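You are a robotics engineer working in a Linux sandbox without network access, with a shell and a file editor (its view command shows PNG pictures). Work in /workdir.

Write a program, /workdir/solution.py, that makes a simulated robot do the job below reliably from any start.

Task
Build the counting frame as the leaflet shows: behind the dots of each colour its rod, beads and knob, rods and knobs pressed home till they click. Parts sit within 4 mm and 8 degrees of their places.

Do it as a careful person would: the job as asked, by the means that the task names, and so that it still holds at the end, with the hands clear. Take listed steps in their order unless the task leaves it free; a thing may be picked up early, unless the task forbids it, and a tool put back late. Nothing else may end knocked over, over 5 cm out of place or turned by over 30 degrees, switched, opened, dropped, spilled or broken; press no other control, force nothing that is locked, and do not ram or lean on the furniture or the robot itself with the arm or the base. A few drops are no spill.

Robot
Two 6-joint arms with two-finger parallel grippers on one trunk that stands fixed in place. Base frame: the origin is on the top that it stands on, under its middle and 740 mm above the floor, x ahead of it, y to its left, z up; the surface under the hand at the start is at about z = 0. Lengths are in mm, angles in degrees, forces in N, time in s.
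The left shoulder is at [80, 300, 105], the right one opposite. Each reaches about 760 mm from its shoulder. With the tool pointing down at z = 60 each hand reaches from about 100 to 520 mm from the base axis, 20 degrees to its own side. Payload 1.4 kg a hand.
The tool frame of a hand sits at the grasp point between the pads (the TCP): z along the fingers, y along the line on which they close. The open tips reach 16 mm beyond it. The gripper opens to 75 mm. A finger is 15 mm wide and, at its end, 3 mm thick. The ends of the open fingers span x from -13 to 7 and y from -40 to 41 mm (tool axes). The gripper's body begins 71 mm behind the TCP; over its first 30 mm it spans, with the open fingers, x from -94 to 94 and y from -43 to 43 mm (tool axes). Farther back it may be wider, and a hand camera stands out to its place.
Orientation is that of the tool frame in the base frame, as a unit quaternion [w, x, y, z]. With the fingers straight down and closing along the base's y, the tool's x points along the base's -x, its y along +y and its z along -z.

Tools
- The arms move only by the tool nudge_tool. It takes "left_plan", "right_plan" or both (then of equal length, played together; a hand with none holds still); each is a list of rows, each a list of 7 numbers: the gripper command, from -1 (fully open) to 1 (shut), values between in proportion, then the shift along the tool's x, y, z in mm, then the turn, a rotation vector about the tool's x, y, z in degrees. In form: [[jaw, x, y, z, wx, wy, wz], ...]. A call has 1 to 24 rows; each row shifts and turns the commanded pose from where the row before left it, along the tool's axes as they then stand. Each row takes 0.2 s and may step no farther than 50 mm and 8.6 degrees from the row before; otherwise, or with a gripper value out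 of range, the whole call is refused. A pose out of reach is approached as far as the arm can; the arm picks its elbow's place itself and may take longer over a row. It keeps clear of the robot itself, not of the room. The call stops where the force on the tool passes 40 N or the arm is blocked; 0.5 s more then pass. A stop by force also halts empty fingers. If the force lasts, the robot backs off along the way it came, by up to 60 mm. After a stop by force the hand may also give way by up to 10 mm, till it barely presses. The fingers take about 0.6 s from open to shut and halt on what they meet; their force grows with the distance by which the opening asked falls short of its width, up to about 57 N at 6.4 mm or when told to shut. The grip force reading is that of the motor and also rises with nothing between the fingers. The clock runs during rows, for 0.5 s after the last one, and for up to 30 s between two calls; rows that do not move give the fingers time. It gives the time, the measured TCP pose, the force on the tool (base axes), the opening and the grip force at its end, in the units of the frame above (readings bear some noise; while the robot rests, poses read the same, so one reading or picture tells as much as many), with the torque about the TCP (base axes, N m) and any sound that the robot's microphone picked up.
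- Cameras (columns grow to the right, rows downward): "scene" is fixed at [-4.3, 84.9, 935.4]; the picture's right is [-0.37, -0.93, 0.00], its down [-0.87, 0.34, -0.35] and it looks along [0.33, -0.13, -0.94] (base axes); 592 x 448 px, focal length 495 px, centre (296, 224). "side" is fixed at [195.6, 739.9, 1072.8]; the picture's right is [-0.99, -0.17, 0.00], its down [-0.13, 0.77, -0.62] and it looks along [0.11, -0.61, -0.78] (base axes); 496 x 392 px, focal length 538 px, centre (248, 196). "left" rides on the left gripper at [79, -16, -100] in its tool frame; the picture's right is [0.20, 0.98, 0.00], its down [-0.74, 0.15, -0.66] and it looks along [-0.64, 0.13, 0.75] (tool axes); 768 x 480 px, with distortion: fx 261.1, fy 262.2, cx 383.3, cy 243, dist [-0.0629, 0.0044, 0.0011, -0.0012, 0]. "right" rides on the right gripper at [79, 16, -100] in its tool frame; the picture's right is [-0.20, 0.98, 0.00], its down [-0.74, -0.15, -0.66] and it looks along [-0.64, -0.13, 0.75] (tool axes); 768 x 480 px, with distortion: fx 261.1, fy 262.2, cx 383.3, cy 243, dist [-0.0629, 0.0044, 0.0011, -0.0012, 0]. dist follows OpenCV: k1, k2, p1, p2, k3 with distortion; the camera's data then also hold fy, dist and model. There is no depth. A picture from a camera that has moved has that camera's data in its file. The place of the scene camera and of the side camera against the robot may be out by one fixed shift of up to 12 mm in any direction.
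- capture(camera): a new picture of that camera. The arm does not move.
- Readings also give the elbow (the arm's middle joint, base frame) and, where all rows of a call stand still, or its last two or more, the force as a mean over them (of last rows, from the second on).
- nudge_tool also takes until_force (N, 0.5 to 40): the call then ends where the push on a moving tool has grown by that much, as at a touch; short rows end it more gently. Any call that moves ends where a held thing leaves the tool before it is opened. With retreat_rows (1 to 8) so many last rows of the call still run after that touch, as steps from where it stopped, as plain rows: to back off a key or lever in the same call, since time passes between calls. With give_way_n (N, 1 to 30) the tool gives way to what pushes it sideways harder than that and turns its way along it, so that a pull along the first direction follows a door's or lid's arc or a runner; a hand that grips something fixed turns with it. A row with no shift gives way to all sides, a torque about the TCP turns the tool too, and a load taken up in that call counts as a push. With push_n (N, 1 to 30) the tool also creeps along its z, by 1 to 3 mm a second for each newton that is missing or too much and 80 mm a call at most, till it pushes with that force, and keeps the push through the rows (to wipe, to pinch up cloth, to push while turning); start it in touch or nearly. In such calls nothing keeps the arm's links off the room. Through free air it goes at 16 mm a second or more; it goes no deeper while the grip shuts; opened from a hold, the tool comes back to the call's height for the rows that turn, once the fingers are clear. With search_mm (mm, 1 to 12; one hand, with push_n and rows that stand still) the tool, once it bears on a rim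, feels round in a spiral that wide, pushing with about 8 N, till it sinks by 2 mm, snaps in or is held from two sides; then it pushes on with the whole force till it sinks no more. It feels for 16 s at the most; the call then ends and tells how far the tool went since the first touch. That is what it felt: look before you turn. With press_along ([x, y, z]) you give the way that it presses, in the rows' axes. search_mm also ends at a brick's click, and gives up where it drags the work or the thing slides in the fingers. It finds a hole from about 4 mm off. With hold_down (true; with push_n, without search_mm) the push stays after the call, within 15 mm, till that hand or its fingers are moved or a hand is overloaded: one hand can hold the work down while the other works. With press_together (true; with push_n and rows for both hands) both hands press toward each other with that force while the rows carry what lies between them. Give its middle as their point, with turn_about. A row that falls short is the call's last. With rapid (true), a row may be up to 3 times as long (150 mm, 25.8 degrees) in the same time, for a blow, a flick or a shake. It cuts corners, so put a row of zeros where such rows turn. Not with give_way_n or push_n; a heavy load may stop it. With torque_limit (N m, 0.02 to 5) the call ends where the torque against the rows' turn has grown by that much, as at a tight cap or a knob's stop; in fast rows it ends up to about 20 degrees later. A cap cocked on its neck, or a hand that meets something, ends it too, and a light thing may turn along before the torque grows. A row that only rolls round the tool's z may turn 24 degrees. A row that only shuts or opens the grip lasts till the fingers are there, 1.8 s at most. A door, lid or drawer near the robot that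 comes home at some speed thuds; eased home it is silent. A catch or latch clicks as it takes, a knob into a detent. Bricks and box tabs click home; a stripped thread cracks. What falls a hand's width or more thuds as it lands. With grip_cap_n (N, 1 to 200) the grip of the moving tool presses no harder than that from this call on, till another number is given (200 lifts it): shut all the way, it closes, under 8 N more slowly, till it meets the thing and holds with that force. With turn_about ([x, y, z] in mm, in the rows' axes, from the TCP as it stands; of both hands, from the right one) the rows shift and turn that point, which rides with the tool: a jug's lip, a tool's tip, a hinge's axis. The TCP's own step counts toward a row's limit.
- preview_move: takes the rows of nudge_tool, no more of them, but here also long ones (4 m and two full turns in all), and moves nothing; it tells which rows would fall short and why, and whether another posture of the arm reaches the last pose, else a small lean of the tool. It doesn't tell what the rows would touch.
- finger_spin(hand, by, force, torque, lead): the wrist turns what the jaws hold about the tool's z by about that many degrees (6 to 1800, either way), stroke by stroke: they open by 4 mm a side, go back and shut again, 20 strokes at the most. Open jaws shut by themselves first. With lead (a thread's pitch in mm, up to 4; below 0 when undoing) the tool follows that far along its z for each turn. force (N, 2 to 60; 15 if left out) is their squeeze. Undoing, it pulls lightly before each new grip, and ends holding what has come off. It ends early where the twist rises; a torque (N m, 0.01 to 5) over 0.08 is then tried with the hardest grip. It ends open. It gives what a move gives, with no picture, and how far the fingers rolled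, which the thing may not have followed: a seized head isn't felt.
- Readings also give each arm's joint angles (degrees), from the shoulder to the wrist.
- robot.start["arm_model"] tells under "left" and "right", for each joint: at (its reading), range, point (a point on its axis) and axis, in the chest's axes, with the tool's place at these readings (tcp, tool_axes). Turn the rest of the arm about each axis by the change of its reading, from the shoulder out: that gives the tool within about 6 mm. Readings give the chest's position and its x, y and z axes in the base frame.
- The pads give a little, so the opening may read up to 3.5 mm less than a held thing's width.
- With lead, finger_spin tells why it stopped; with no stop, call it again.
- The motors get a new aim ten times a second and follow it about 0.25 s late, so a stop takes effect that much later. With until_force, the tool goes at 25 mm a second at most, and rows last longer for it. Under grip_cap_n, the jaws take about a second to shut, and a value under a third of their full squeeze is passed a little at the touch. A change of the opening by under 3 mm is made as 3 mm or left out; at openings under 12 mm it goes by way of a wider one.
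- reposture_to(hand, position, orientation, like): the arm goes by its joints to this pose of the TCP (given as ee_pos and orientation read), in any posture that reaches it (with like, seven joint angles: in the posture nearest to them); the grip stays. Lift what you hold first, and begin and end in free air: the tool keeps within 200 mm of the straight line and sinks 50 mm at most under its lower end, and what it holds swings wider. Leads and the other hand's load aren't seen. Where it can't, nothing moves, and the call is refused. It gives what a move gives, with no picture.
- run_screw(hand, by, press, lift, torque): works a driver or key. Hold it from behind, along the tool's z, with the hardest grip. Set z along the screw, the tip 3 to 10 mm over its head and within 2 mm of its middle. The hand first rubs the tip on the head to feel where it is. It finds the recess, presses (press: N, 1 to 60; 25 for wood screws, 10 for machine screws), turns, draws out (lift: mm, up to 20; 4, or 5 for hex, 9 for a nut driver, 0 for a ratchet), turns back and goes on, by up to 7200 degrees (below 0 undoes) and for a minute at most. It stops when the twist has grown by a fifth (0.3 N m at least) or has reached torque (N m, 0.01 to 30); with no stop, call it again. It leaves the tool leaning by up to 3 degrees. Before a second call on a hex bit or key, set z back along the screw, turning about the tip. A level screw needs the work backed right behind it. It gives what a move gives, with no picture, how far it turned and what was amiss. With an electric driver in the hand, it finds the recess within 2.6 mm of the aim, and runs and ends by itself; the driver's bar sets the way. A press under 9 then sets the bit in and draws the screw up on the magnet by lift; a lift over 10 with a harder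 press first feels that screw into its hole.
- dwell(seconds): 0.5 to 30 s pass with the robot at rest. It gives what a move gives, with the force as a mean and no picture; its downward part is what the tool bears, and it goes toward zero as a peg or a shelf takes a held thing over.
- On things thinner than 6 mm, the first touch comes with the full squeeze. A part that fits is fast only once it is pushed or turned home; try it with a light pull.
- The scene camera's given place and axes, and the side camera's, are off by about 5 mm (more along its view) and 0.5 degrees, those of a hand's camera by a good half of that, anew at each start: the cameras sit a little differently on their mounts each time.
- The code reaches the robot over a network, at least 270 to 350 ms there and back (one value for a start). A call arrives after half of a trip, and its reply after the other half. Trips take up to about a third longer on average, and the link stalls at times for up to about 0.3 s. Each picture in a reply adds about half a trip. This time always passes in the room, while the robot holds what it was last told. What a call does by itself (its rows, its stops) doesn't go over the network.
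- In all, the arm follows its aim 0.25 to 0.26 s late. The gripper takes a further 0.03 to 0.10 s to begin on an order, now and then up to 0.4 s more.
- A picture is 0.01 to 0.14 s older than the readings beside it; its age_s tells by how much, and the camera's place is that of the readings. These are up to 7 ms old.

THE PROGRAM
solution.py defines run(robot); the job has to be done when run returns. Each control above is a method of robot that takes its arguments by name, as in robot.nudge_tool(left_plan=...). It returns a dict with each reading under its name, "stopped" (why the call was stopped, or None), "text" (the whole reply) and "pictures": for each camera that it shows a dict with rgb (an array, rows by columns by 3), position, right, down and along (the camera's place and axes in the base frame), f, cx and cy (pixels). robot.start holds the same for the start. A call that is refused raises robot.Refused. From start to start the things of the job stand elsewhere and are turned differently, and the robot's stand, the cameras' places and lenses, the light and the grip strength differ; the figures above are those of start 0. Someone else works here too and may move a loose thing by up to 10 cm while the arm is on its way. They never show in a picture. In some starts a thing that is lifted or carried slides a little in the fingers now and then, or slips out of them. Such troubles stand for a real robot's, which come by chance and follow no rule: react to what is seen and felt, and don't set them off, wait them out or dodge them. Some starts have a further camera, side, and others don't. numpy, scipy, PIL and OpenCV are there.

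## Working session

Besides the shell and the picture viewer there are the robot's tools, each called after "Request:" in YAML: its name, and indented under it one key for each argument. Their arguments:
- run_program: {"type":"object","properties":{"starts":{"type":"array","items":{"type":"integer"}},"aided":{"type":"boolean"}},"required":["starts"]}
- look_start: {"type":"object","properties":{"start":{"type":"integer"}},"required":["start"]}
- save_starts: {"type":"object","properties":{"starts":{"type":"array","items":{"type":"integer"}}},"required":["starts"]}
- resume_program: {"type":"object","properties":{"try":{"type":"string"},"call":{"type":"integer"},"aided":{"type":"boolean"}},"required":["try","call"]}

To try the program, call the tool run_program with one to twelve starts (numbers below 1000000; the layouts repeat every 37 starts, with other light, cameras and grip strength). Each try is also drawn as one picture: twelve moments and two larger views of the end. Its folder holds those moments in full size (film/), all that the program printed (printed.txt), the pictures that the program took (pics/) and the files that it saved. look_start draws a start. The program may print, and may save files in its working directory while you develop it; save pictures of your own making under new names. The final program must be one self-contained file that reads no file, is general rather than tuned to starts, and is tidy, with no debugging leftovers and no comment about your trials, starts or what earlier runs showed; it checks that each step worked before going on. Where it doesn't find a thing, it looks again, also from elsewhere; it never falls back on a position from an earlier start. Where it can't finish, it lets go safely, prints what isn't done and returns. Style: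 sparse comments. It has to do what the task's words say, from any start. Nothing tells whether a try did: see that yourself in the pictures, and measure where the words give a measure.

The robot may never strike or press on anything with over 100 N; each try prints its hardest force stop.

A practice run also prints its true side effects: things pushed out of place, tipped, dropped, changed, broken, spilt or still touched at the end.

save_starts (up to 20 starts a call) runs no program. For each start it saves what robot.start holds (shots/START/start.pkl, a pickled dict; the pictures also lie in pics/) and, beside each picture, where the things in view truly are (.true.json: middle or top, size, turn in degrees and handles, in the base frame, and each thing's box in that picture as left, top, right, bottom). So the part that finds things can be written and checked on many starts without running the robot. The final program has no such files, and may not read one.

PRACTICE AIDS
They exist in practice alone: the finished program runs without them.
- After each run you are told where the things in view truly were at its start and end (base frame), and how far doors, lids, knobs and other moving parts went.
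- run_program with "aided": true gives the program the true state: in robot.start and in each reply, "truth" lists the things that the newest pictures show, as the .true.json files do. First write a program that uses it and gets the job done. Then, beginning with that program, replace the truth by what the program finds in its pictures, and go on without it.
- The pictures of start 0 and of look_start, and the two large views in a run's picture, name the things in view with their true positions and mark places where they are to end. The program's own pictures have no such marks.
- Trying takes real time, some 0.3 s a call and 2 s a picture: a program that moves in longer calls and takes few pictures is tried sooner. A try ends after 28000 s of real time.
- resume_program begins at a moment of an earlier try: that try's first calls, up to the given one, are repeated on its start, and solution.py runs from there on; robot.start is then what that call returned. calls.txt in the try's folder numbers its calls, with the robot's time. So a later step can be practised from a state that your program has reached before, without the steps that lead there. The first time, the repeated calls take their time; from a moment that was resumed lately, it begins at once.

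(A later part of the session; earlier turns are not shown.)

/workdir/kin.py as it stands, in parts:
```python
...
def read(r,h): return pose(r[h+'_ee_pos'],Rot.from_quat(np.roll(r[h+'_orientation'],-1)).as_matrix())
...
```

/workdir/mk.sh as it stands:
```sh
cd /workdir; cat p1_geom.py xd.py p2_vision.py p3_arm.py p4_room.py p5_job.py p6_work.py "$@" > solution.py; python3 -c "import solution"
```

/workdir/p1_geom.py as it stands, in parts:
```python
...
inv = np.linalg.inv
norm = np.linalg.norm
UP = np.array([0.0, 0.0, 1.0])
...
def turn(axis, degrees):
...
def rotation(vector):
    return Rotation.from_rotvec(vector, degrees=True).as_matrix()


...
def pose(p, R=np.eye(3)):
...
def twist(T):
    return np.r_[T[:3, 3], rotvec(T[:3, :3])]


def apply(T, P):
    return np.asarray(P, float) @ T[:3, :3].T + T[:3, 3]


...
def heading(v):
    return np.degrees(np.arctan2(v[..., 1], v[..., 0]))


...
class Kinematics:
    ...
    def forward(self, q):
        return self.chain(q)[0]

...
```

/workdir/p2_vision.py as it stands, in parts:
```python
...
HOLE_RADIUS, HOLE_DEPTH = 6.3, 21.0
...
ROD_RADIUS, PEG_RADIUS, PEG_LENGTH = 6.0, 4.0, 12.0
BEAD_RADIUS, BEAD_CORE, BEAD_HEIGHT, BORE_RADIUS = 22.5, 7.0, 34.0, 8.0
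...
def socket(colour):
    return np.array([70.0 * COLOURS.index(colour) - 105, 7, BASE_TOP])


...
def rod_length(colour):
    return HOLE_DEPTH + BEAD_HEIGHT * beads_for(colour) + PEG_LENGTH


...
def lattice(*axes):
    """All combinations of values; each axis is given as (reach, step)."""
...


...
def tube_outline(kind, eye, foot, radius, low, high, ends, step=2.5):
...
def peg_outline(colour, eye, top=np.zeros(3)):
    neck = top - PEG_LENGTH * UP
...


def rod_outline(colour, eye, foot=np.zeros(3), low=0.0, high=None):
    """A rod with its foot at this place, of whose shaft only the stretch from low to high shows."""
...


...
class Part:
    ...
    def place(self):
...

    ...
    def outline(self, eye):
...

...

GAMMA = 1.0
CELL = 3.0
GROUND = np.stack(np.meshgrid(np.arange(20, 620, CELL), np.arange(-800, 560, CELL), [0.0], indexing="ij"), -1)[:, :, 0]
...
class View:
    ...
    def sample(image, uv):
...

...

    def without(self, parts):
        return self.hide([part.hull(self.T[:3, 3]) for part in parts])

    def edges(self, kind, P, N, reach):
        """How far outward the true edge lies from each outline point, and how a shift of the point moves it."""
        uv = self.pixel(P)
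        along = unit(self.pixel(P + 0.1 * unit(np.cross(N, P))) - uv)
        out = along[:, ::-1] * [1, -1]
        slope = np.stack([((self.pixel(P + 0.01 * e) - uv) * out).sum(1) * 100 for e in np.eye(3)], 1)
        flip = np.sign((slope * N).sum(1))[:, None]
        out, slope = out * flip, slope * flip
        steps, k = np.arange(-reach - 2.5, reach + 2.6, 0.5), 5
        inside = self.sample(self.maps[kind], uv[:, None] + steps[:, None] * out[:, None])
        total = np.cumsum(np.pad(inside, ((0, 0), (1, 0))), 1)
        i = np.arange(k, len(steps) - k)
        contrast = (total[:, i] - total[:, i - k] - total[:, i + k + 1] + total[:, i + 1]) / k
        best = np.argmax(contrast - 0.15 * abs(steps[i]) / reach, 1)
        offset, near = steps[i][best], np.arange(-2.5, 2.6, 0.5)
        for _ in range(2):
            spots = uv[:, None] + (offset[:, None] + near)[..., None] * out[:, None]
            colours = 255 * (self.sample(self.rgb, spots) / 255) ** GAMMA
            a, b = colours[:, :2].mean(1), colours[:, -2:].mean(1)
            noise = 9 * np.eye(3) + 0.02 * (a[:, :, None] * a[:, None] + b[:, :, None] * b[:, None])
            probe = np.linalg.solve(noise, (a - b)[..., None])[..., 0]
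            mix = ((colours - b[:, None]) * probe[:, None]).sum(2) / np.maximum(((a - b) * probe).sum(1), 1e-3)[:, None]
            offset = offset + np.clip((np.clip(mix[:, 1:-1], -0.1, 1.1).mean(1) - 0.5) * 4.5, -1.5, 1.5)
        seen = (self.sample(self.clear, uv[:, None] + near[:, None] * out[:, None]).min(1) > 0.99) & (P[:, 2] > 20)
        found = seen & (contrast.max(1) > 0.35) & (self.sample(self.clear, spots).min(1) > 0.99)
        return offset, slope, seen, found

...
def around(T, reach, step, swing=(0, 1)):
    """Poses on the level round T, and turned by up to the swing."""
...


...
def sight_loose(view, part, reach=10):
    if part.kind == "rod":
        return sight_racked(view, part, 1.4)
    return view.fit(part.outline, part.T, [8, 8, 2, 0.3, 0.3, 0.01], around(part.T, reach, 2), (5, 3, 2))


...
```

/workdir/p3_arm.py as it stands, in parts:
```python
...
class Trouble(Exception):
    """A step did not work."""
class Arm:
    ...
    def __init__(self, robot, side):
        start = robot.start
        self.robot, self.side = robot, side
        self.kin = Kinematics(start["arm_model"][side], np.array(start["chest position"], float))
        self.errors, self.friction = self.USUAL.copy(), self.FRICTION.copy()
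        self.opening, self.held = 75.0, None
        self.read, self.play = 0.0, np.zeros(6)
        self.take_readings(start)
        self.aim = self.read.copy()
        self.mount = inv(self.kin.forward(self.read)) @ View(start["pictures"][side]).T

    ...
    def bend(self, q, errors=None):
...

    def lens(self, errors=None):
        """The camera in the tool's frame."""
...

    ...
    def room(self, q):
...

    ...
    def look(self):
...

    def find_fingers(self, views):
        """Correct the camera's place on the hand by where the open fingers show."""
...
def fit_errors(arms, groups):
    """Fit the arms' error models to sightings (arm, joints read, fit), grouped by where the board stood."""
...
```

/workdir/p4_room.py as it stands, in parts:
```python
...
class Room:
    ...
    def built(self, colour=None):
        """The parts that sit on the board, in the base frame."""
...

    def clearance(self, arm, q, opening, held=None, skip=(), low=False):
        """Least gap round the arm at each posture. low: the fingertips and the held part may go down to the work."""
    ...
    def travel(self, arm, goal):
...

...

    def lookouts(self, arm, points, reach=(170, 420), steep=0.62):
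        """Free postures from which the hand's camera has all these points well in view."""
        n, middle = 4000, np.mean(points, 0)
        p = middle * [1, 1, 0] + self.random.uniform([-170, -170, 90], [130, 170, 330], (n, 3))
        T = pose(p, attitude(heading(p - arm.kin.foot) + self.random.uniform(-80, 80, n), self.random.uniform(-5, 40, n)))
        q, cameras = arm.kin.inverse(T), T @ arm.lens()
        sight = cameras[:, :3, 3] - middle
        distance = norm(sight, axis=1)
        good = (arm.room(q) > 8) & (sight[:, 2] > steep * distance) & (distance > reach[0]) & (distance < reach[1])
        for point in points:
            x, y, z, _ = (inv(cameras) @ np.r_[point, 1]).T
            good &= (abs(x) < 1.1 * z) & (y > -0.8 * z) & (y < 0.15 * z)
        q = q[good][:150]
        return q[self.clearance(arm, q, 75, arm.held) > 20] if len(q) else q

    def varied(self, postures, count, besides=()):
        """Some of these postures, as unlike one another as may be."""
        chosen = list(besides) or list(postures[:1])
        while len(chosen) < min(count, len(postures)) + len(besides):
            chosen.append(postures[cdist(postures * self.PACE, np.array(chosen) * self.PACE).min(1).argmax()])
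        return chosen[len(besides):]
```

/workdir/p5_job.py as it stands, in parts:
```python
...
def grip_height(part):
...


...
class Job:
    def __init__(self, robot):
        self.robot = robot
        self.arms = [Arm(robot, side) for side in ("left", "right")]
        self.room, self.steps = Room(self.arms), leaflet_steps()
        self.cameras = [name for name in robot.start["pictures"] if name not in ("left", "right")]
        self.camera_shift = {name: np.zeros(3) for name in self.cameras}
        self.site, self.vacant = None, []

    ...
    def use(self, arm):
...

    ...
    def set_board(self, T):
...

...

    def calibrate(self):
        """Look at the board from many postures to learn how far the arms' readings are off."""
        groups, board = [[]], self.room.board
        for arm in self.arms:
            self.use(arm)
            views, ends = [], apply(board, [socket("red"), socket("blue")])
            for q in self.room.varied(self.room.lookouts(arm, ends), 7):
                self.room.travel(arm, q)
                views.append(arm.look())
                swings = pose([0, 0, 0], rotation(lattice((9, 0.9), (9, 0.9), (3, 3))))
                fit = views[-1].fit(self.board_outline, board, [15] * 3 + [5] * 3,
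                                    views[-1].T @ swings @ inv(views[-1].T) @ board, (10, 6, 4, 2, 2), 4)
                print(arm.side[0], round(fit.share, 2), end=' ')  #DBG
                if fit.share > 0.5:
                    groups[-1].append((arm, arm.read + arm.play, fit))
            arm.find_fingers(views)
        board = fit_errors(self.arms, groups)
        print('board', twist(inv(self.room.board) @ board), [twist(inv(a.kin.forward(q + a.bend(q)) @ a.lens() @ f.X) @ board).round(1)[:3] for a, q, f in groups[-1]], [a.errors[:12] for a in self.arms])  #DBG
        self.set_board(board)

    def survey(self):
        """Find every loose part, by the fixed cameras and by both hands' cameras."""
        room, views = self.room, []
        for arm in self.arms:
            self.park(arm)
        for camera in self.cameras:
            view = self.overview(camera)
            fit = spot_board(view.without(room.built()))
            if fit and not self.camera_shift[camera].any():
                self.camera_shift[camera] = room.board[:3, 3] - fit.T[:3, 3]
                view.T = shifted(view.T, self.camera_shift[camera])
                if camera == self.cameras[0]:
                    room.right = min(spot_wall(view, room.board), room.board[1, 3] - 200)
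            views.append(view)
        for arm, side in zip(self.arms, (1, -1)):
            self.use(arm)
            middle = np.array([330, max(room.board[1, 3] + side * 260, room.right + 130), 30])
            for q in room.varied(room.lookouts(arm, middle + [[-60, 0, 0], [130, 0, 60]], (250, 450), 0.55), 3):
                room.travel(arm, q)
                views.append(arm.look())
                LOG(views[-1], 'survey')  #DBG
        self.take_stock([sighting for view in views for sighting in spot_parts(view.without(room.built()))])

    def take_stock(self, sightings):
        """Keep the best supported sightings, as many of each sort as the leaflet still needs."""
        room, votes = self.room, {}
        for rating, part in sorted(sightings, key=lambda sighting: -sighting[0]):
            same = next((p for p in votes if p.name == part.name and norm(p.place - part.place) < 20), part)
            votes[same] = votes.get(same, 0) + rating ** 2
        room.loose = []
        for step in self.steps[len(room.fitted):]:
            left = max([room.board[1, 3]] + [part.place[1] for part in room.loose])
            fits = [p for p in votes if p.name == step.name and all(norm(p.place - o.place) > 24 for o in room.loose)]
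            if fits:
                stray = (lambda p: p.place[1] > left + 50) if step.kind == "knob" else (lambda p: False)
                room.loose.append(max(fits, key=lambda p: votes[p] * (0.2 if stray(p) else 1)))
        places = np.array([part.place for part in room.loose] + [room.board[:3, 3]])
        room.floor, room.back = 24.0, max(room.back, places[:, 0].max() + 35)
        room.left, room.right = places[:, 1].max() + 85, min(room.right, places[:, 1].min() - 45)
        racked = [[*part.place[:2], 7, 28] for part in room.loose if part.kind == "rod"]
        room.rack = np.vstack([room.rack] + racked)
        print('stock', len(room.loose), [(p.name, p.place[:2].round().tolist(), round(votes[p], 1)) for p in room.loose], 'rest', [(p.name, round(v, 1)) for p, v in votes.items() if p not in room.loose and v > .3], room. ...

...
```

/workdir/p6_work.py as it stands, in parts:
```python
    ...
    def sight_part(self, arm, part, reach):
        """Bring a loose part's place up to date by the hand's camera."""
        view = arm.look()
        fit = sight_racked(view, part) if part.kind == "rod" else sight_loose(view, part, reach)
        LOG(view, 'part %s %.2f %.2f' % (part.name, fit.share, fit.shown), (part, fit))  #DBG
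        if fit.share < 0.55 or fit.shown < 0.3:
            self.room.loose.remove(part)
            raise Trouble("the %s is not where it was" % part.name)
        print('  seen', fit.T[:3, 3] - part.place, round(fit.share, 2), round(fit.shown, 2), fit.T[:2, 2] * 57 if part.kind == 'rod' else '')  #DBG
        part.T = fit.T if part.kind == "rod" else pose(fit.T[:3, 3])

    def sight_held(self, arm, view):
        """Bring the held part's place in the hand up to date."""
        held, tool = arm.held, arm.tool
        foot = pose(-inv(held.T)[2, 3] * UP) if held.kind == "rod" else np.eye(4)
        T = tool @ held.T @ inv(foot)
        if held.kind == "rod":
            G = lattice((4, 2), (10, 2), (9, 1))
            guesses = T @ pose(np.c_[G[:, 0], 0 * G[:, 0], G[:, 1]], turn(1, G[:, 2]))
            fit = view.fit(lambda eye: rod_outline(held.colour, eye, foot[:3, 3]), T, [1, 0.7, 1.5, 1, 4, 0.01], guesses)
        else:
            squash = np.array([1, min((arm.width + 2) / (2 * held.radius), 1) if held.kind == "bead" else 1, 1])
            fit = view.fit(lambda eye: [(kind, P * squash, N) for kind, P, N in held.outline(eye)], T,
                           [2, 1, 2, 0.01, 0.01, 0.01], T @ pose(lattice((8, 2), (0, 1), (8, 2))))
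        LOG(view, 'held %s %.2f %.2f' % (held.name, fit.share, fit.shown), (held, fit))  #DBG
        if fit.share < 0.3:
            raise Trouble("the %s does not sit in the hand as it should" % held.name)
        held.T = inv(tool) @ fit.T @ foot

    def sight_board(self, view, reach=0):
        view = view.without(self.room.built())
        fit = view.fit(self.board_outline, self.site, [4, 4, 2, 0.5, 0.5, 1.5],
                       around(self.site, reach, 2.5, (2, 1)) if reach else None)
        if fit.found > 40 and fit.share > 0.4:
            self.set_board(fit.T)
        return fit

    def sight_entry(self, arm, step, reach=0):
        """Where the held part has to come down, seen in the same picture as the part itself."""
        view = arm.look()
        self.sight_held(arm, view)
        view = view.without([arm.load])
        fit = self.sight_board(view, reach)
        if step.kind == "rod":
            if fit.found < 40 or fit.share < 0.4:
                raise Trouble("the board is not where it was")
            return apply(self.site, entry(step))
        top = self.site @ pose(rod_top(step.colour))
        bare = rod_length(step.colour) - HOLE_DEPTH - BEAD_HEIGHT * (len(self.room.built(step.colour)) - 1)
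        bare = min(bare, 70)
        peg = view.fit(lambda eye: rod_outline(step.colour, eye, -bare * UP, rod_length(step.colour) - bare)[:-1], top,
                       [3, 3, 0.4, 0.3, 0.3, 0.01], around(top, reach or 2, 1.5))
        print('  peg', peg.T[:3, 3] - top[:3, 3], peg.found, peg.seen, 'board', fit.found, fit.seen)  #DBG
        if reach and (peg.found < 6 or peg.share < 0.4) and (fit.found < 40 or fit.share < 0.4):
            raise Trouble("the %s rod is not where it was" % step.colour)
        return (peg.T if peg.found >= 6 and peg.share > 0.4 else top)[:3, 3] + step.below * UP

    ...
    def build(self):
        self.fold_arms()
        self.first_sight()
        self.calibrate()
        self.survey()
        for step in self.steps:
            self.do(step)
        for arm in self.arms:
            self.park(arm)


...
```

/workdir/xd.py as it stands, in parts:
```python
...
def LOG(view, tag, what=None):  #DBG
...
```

```bash
cd /workdir && python3 - <<'E'
s=open('p2_vision.py').read()
s=s.replace("255 * (self.sample(self.rgb, spots) / 255) ** GAMMA","self.sample(self.rgb, spots) ** 2 / 128").replace("GAMMA = 1.0\n","")
open('p2_vision.py','w').write(s)
s=open('p4_room.py').read()
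a=s.index("    def lookouts");b=s.index("    def varied")
s=s[:a]+'''    def lookouts(self, arm, points, reach, steep, level=False):
        """Free postures from which the hand's camera has these points well in view. level: as at work."""
        middle = np.mean(points, 0)
        q = self.random.uniform([-30, -35, 40, 35, -55, -100], [30, 60, 130, 80, 55, 100], (40000, 6))
        q[:, 0] += heading(middle - arm.kin.foot)
        T = arm.kin.forward(q)
        cameras = T @ arm.lens()
        sights = (np.array(points)[:, None] - cameras[:, :3, 3])
        x, y, z = np.einsum("nji,pnj->ipn", cameras[:, :3, :3], sights)
        distance = norm(sights.mean(0), axis=1)
        good = (((abs(x) < 1.1 * z) & (y > -0.8 * z) & (y < 0.15 * z)).all(0) & (-sights.mean(0)[:, 2] > steep * distance)
                & (distance > reach[0]) & (distance < reach[1]) & (T[:, 2, 3] > self.floor + 30) & (arm.room(q) > 8))
        q = q[good & (abs(T[:, 2, 1]) < (0.2 if level else 0.7))][:200]
        return q[self.clearance(arm, q, 75, arm.held) > 20] if len(q) else q

'''+s[b:]
open('p4_room.py','w').write(s)
s=open('p5_job.py').read()
a=s.index("    def calibrate");b=s.index("    def survey")
s=s[:a]+'''    def calibrate(self, low):
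        """Look at the board from several postures to learn how far the arms' readings are off."""
        board = self.room.board
        ends = apply(board, [socket("red"), socket("blue")]) if not low else apply(board, [[-50, 0, 36], [50, 0, 36]])
        swings = pose([0, 0, 0], rotation(lattice((3, 0.7), (3, 0.7), (0, 1)) if low else lattice((9, 0.9), (9, 0.9), (3, 3))))
        self.sightings.append([])
        for arm in self.arms[::-1 if low else 1]:
            self.use(arm)
            views = []
            postures = self.room.lookouts(arm, ends, (130, 330) if low else (200, 450), 0.62, low)
            for q in self.room.varied(postures, 5):
                self.room.travel(arm, q)
                views.append(arm.look())
                fit = views[-1].fit(self.board_outline, board, [15] * 3 + [5] * 3,
                                    views[-1].T @ swings @ inv(views[-1].T) @ board, (10, 6, 4, 2, 2), 4, 0.3)
                if fit.share > 0.5:
                    self.sightings[-1].append((arm, arm.read + arm.play, fit))
            print(arm.side, len(postures), len(self.sightings[-1]), end=' ')  #DBG
            if not low:
                arm.find_fingers(views)
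        board = fit_errors(self.arms, self.sightings)
        print('board', twist(inv(self.room.board) @ board)[[0, 1, 5]], 'res', np.array([norm(twist(inv(a.kin.forward(q + a.bend(q)) @ a.lens() @ f.X) @ board)[:3]) for g in self.sightings for a, q, f in g]))  #DBG
        pickle.dump(([[(a.side, q, f.X, f.T, f.information) for a, q, f in g] for g in self.sightings], [a.mount for a in self.arms], {k: v for k, v in self.robot.start.items() if k != 'pictures'}), open('shots.pkl', 'wb'))  #DBG
        self.set_board(board)

'''+s[b:]
s=s.replace("self.site, self.vacant = None, []","self.site, self.vacant, self.sightings = None, [], []")
s=s.replace('''            for q in room.varied(room.lookouts(arm, middle + [[-60, 0, 0], [130, 0, 60]], (250, 450), 0.55), 3):''','''            for q in room.varied(room.lookouts(arm, middle + [[-110, 0, 0], [130, 0, 40]], (250, 420), 0.7), 3):''')
s=s.replace("[(p.name, p.place[:2].round().tolist(), round(votes[p], 1)) for p in room.loose], 'rest', [(p.name, round(v, 1))","[(p.name, round(float(votes[p]), 1)) for p in room.loose if votes[p] < 1], 'rest', [(p.name, round(float(v), 1))").replace("room.left, room.right, room.back)  #DBG","np.array([room.left, room.right, room.back]))  #DBG")
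open('p5_job.py','w').write(s)
s=open('p6_work.py').read()
s=s.replace("        self.calibrate()\n        self.survey()\n","        self.calibrate(False)\n        self.survey()\n        self.calibrate(True)\n")
a=s.index("    def sight_held");b=s.index("    def sight_board")
s=s[:a]+'''    def sight_held(self, arm, view):
        """Bring the held part's place in the hand up to date; it may have slid or swung since it was taken."""
        held, tool = arm.held, arm.tool
        if held.kind == "rod":
            foot = -grip_height(held) * UP
            T, G = tool @ arm.taken @ pose(-foot), lattice((2, 2), (12, 1.5), (10, 1))
            guesses = T @ pose(np.c_[G[:, 0], 0 * G[:, 0], G[:, 1]], turn(1, G[:, 2]))
            fit = view.whole().fit(lambda eye: rod_outline(held.colour, eye, foot, 0, -foot[2] - 18), T,
                                   [0.8, 0.6, 5, 0.7, 6, 0.01], guesses, (4, 3, 2), 2, 1)
        else:
            foot, T = np.zeros(3), tool @ arm.taken
            squash = np.array([1, min((arm.width + 2) / (2 * held.radius), 1) if held.kind == "bead" else 1, 1])
            fit = view.fit(lambda eye: [(kind, P * squash, N) for kind, P, N in held.outline(eye)], T,
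                           [1.5, 1, 1.5, 0.01, 0.01, 0.01], T @ pose(lattice((8, 2), (0, 1), (8, 2))), swell=0.15)
        LOG(view, 'held %s %.2f %.2f' % (held.name, fit.share, fit.shown), (held, fit))  #DBG
        if fit.share < 0.3:
            raise Trouble("the %s does not sit in the hand as it should" % held.name)
        held.T = inv(tool) @ fit.T @ pose(foot)

'''+s[b:]
s=s.replace("        self.room.loose.remove(part)\n        if part.kind == \"bead\":","        arm.taken = arm.held.T\n        self.room.loose.remove(part)\n        if part.kind == \"bead\":")
s=s.replace('''        bare = rod_length(step.colour) - HOLE_DEPTH - BEAD_HEIGHT * (len(self.room.built(step.colour)) - 1)
        bare = min(bare, 70)
        peg = view.fit(lambda eye: rod_outline(step.colour, eye, -bare * UP, rod_length(step.colour) - bare)[:-1], top,
                       [3, 3, 0.4, 0.3, 0.3, 0.01], around(top, reach or 2, 1.5))
''','''        foot = -rod_length(step.colour) * UP
        peg = view.fit(lambda eye: peg_outline(step.colour, eye)[:-1] if step.kind == "knob" else
                       peg_outline(step.colour, eye) + tube_outline(step.colour, eye, np.zeros(3), ROD_RADIUS, -40, -12, []),
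                       top, [3, 3, 0.3, 0.3, 0.3, 0.01], around(top, reach or 2, 1.5), (4, 3, 2), 2, 0.5)
''').replace("        foot = -rod_length(step.colour) * UP\n","")
s=s.replace("around(self.site, reach, 2.5, (2, 1)) if reach else None)","around(self.site, reach, 2.5, (2, 1)) if reach else None, swell=0.3)")
open('p6_work.py','w').write(s)
s=open('p2_vision.py').read()
s=s.replace('''    def without(self, parts):''','''    def whole(self):
        view = copy.copy(self)
        view.clear = np.ones_like(self.clear)
        return view

    def without(self, parts):''')
s=s.replace("around(part.T, reach, 2), (5, 3, 2))","around(part.T, reach, 2), (5, 3, 2), swell=0.15)")
open('p2_vision.py','w').write(s)
s=open('p3_arm.py').read()
s=s.replace("self.opening, self.held = 75.0, None","self.opening, self.held, self.taken = 75.0, None, None");open('p3_arm.py','w').write(s)
E
sh mk.sh
```

```text
(no output)
```

Request:
run_program:
  starts: [0]

```text
start 0: the program crashed; ended at 679 s after 255 calls; force stops 0; side effects: count bead yellow1 is still touched; picture: runs/020_start0/film.png
truly, at the start (base frame, mm): counting frame base middle [341.0, -7.0, 18.0], turned -156.0 degrees; red dough bead middle [396.0, 277.0, 22.0], turned 92.0 degrees; yellow dough bead middle [270.0, -212.0, 22.0], turned 137.0 degrees; yellow dough bead middle [249.0, 270.0, 22.0], turned -80.0 degrees; green dough bead middle [323.0, 271.0, 22.0], turned -174.0 degrees; green dough bead middle [471.0, 277.0, 22.0], turned -33.0 degrees; green dough bead middle [274.0, -290.0, 22.0], turned 106.0 degrees; blue dough bead middle [248.0, 187.0, 22.0], turned -127.0 degrees; blue dough bead middle [326.0, 188.0, 22.0], turned 14.0 degrees; blue dough bead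 middle [470.0, 196.0, 22.0], turned 155.0 degrees; blue dough bead middle [397.0, 194.0, 22.0], turned -64.0 degrees; red rod middle [483.0, -276.0, 43.0], turned -90.0 degrees; red knob middle [346.0, -292.0, 20.0], turned -90.0 degrees; yellow rod middle [483.0, -180.0, 60.0], turned -90.0 degrees; yellow knob middle [413.0, -212.0, 20.0], turned -90.0 degrees; green rod middle [483.0, -324.0, 77.0], turned -90.0 degrees
truly, at the end (base frame, mm): counting frame base middle [341.0, -6.0, 18.0], turned -156.0 degrees; red dough bead middle [439.0, 29.0, 53.0], turned 83.0 degrees; yellow dough bead middle [379.0, 4.0, 120.0], turned 165.0 degrees; yellow dough bead middle [249.0, 270.0, 22.0], turned -80.0 degrees; green dough bead middle [323.0, 271.0, 22.0], turned -174.0 degrees; green dough bead middle [471.0, 277.0, 22.0], turned -33.0 degrees; green dough bead middle [274.0, -290.0, 22.0], turned 106.0 degrees; blue dough bead middle [248.0, 187.0, 22.0], turned -127.0 degrees; blue dough bead middle [326.0, 188.0, 22.0], turned 14.0 degrees; blue dough bead middle [470.0, 196.0, 22.0], turned 155.0 degrees; blue dough bead middle [397.0, 194.0, 22.0], turned -64.0 degrees; red rod middle [440.0, 29.0, 52.0], turned -78.0 degrees; red knob middle [346.0, -292.0, 20.0], turned -90.0 degrees; yellow rod middle [376.0, 1.0, 69.0], turned -100.0 degrees; yellow knob middle [413.0, -212.0, 20.0], turned -90.0 degrees; green rod middle [312.0, -27.0, 86.0], turned -30.0 degrees
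0.5 12.6]
  hover [1.1 1.4 6.6]
  tap 0 along/side/z [ 1.2  0.2 -1.7] aim 0.0 F -1.2 
  tap 1 along/side/z [ 5.8  0.1 -5.1] aim 1.0 F 0.5 IN
  press 5 p [448.1  37.7  65.3] F [0.8, 0.6, 4.6] w 10.5 g 56.3 
  press 9 p [448.2  37.6  66. ] F [-1.0, -0.7, 8.8] w 10.5 g 56.7 
  press 13 p [448.4  37.3  67.3] F [3.4, 2.1, 14.4] w 10.5 g 56.6 
  press 17 p [449.2  37.9  69.2] F [0.0, -0.5, 16.0] w 10.5 g 56.6 
  press 22 p [448.   36.9  67.5] F [0.4, 0.2, 23.1] w 10.5 g 57.1 ['heard: snap']
  home [6.3 1.1 3. ]
== red bead left burden 3 tilt 15  317.6
  seen [-4.4 -3.2  2.5] 1.0 1.0 
  seen [-0.5 -1.1  0.4] 1.0 1.0 
  seen [ 0.   0.5 -0.3] 1.0 0.93 
  seen [ 0.1 -0.4 -0.3] 1.0 1.0 
  seen [ 0.1 -0.   0. ] 1.0 1.0 
shut [-0.9 -0.6  1.4] p [390.  282.7  25.7] F [-0.8, -0.7, -0.2] w 37.4 g 4.6 
  held [ 0.1  0.  -0.2] 1.954121878735681e-05
  peg [ 0. -0.  0.] 0.0 0.0 board 96.0 99.0
  peg [ 3.4 -0.7  0. ] 28.0 32.0 board 79.0 80.0
  hover [-4.5 -2.5 14.9]
  peg [ 3.6 -0.9  0. ] 28.0 28.0 board 78.0 78.0
  hover [-1.6 -0.5  6.2]
  down [-3.6  0.7  8.4] p [444.7  37.5  64.6] F [2.4, -2.8, 3.3] w 35.9 g 4.6 
== yellow bead right burden 7 tilt 20  580.2
  seen [-3.1 -3.4  2.9] 0.97 1.0 
  seen [-1.   0.3  0.7] 0.97 1.0 
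  seen [-0.1  0.3 -0.1] 0.95 1.0 
shut [0.8 0.5 1.8] p [ 276.2 -207.6   26. ] F [0.3, 0.0, 2.8] w 40.0 g 1.2 
  held [-0.4  0.1 -1.5] 3.253063271237202e-05
  peg [-0.   0.1 -0. ] 22.0 28.0 board 114.0 114.0
  peg [3.  2.6 0. ] 32.0 36.0 board 110.0 113.0
  hover [-4.2 -3.  14.6]
Traceback (most recent call last):
  File "solution.py", line 1365, in run
    Job(robot).build()
    ~~~~~~~~~~~~~~~~^^
  File "solution.py", line 1358, in build
    self.do(step)
    ~~~~~~~^^^^^^
  File "solution.py", line 1348, in do
    return self.fit(arm, step)
           ~~~~~~~~^^^^^^^^^^^
  File "solution.py", line 1324, in fit
    target = self.hover(arm, step, goal, 6)
  File "solution.py", line 1282, in hover
    target = self.sight_entry(arm, step)
  File "solution.py", line 1202, in sight_entry
    self.sight_held(arm, view)
    ~~~~~~~~~~~~~~~^^^^^^^^^^^
  File "solution.py", line 1188, in sight_held
    raise Trouble("the %s does not sit in the hand as it should" % held.name)
<run_path>.Trouble: the yellow bead does not sit in the hand as it should
```

```bash
cd /workdir && wc -l p*.py xd.py dbg.py && cat p1_geom.py xd.py dbg.py mk.sh
```

```text
  158 p1_geom.py
  436 p2_vision.py
  214 p3_arm.py
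  129 p4_room.py
  212 p5_job.py
  210 p6_work.py
    8 xd.py
   21 dbg.py
 1388 total
import contextlib
import copy
import functools
import itertools

import cv2
import numpy as np
from scipy.optimize import least_squares
from scipy.sparse.csgraph import dijkstra
from scipy.spatial.distance import cdist
from scipy.spatial.transform import Rotation

inv = np.linalg.inv
norm = np.linalg.norm
UP = np.array([0.0, 0.0, 1.0])
DOWNWARD = np.diag([-1.0, 1.0, -1.0])


# ---------------------------------------------------------------- geometry

def unit(v):
    return v / np.maximum(norm(v, axis=-1, keepdims=True), 1e-9)


def ramp(x, a, b):
    return np.clip((x - a) / (b - a), 0, 1)


def turn(axis, degrees):
    a = np.radians(degrees)
    R = np.zeros(np.shape(a) + (3, 3))
    i, j = (axis + 1) % 3, (axis + 2) % 3
    R[..., axis, axis] = 1
    R[..., i, i] = R[..., j, j] = np.cos(a)
    R[..., j, i] = np.sin(a)
    R[..., i, j] = -np.sin(a)
    return R


def rotation(vector):
    return Rotation.from_rotvec(vector, degrees=True).as_matrix()


def rotvec(R):
    return Rotation.from_matrix(R).as_rotvec(degrees=True)


def pose(p, R=np.eye(3)):
    p = np.asarray(p, float)
    T = np.zeros(np.broadcast_shapes(p.shape[:-1], R.shape[:-2]) + (4, 4))
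    T[..., :3, :3] = R
    T[..., :3, 3] = p
    T[..., 3, 3] = 1
    return T


def twist(T):
    return np.r_[T[:3, 3], rotvec(T[:3, :3])]


def apply(T, P):
    return np.asarray(P, float) @ T[:3, :3].T + T[:3, 3]


def shifted(T, by):
    return pose(T[..., :3, 3] + by, T[..., :3, :3])


def align(a, b):
    """The smallest rotation that takes direction a to direction b."""
    c = np.cross(a, b)
    return rotation(unit(c) * np.degrees(np.arctan2(norm(c), a @ b)))


def angle(a, b):
    return np.degrees(np.arctan2(norm(np.cross(a, b)), a @ b))


def heading(v):
    return np.degrees(np.arctan2(v[..., 1], v[..., 0]))


def attitude(yaw, tilt):
    """Tool axes with level jaws, the fingers tilted from straight down toward the yaw."""
    return turn(2, yaw) @ turn(1, -np.asarray(tilt, float)) @ DOWNWARD


class Kinematics:
    """Closed-form model of one arm. Joints: heading, shoulder, elbow, wrist pitch, wrist lean, roll."""
    LOW = np.array([-145.0, -88, 22, -88, -88, -118])
    HIGH = np.array([145.0, 118, 175, 88, 88, 118])

    def __init__(self, model, chest):
        T, points = np.eye(4), []
        for at, to, p, axis in zip(model["at"], (0, 0, 0, 90, 90, 90, 0), model["point"], model["axis"]):
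            points.append(apply(T, p) + chest)
            R = rotation(unit(np.array(axis, float)) * (to - at))
            T = T @ pose(p - R @ p, R)
        foot, shoulder, _, elbow, wrist, lean, roll = points
        self.shoulder = shoulder - [foot[0], shoulder[1], 0]
        self.foot = foot * [1, 1, 0]
        centre = np.array([roll[0], foot[1], lean[2]])
        self.links = np.array([elbow - shoulder, wrist - elbow, centre - wrist]) * [1, 0, 1]
        self.centre = DOWNWARD @ (centre - apply(T, model["tcp"]) - chest) * [1, 0, 1]

    def chain(self, q):
        """Tool pose, the places of shoulder, elbow, wrist and wrist centre, and the wrist's axes."""
        q = np.asarray(q, float)
        Z = turn(2, q[..., 0])
        points = [self.foot + Z @ self.shoulder]
        for link, pitch in zip(self.links, np.moveaxis(np.cumsum(q[..., 1:4], -1) - [0, 90, 180], -1, 0)):
            wrist = Z @ turn(1, pitch)
            points.append(points[-1] + wrist @ link)
        R = wrist @ turn(0, q[..., 4]) @ turn(2, q[..., 5]) @ DOWNWARD
        return pose(points[-1] - R @ self.centre, R), np.stack(points, -2), wrist

    def forward(self, q):
        return self.chain(q)[0]

    def inverse(self, T):
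        """Joints for a tool pose; nan where the arm is too short."""
        R = T[..., :3, :3]
        centre = T[..., :3, 3] + R @ self.centre - self.foot
        yaw = heading(centre)
        back = turn(2, -yaw)
        M = back @ R @ DOWNWARD
        pitch = np.degrees(np.arctan2(M[..., 0, 2], M[..., 2, 2]))
        lean = np.degrees(np.arcsin(np.clip(-M[..., 1, 2], -1, 1)))
        roll = np.degrees(np.arctan2(M[..., 1, 0], M[..., 1, 1]))
        w = (back @ centre[..., None])[..., 0] - turn(1, pitch) @ self.links[2] - self.shoulder
        a, b = norm(self.links[:2], axis=1)
        d = np.hypot(w[..., 0], w[..., 2])
        with np.errstate(invalid="ignore", divide="ignore"):
            upper = np.arctan2(w[..., 0], w[..., 2]) - np.arccos((a * a + d * d - b * b) / (2 * a * d))
            fore = upper + np.arccos((d * d - a * a - b * b) / (2 * a * b))
        rest = np.degrees(np.arctan2(self.links[:2, 0], self.links[:2, 2]))
        q2, q23 = np.degrees(upper) - rest[0], np.degrees(fore) - rest[1] + 90
        return np.stack([yaw, q2, q23 - q2, pitch + 180 - q23, lean, roll], -1)

    def room(self, q):
        """Degrees to the nearest joint limit, or to where the wrist would pass over the arm's foot."""
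        ahead = self.chain(q * [0, 1, 1, 1, 1, 1])[1][..., 3:, 0] - self.foot[0]
        return np.nan_to_num(np.concatenate([q - self.LOW, self.HIGH - q, (ahead - 45) / 3], -1), nan=-99).min(-1)

    def loads(self, q):
        """Gravity's torque on each joint (N m)."""
        T, P, wrist = self.chain(q)
        middles = np.concatenate([(P[..., :3, :] + P[..., 1:, :]) / 2, (T @ [-42, 0, -120, 1])[..., None, :3]], -2)
        weights = np.array([1.5, 1.0, 0.45, 0.9])[:, None] * UP * -0.0098
        out = np.zeros(np.shape(q))
        for j in range(4):
            moment = np.cross(middles[..., j:, :] - P[..., j, None, :], weights[j:]).sum(-2)
            out[..., j + 1] = (moment * wrist[..., int(j < 3)]).sum(-1)
        return out

    def jacobian(self, q, point):
        """Millimetres per degree of each joint, of a point given in the tool's frame."""
        return (self.forward(q + 0.01 * np.eye(6)) - self.forward(q))[:, :3] @ np.r_[point, 1] * 100
import pickle  #DBG
np.set_printoptions(precision=1, suppress=True, linewidth=200)  #DBG
LOGS = []  #DBG
def LOG(view, tag, what=None):  #DBG
    LOGS.append(dict(tag=tag, png=cv2.imencode('.png', view.raw[..., ::-1])[1].tobytes(), T=view.T, focal=view.focal, middle=view.middle, dist=view.dist, what=what and (what[0].kind, what[0].colour, what[1].T)))  #DBG
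def say(a, tag):  #DBG
    r = a.reply; ex = [l for l in r['text'].split('\n') if not l.startswith(('left_', 'right_', 'chest', 'time_s', 'left joints', 'right joints'))]  #DBG
    print(tag, 'p', a.tool[:3, 3], 'F', r[a.side + '_force'], 'w', a.width, 'g', r[a.side + '_grasp_force'], ex or '')  #DBG
exec(''.join(open(f).read() for f in ('p1_geom.py','xd.py','p2_vision.py','p3_arm.py','p4_room.py','p5_job.py','p6_work.py')))
from mont import load,S
from ana import grid
import glob,pickle
def log(run):
    L=pickle.load(open(glob.glob(f'runs/{run:03d}_start*/log.pkl')[0],'rb'))
    return L
def bgr(e): return cv2.imdecode(np.frombuffer(e['png'],np.uint8),1)
def view(e):
    T=e['T'];return View(dict(rgb=bgr(e)[...,::-1],f=e['focal'][0],fy=e['focal'][1],cx=e['middle'][0]+.5,cy=e['middle'][1]+.5,dist=e['dist'],right=T[:3,0],down=T[:3,1],along=T[:3,2],position=T[:3,3]))
def crop(e,box,k): return cv2.resize(np.ascontiguousarray(bgr(e)[box[1]:box[3],box[0]:box[2]]),None,fx=k,fy=k,interpolation=cv2.INTER_CUBIC if k>1 else cv2.INTER_AREA)
def draw(v,im,outline,T,col=(255,0,255),k=1,o=(0,0)):
    for kind,P,N in outline(apply(inv(T),v.T[:3,3])):
        if len(P):
          for u in (v.project(apply(T,P))-o+.5)*k-.5: cv2.circle(im,tuple(np.rint(u*8).astype(int).tolist()),8,col,-1,cv2.LINE_AA,3)
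def sheet(L,box=None,k=.55,n=3,name='v/a.png'):
    ims=[]
    for e in L:
        im=crop(e,box,k) if box else cv2.resize(bgr(e),(int(768*k),int(480*k)),interpolation=cv2.INTER_AREA)
        cv2.putText(im,e['tag'],(4,16),0,.5,(255,0,255),2);ims.append(im)
    cv2.imwrite(name,grid(ims,n))
cd /workdir; cat p1_geom.py xd.py p2_vision.py p3_arm.py p4_room.py p5_job.py p6_work.py "$@" > solution.py; python3 -c "import solution"
```

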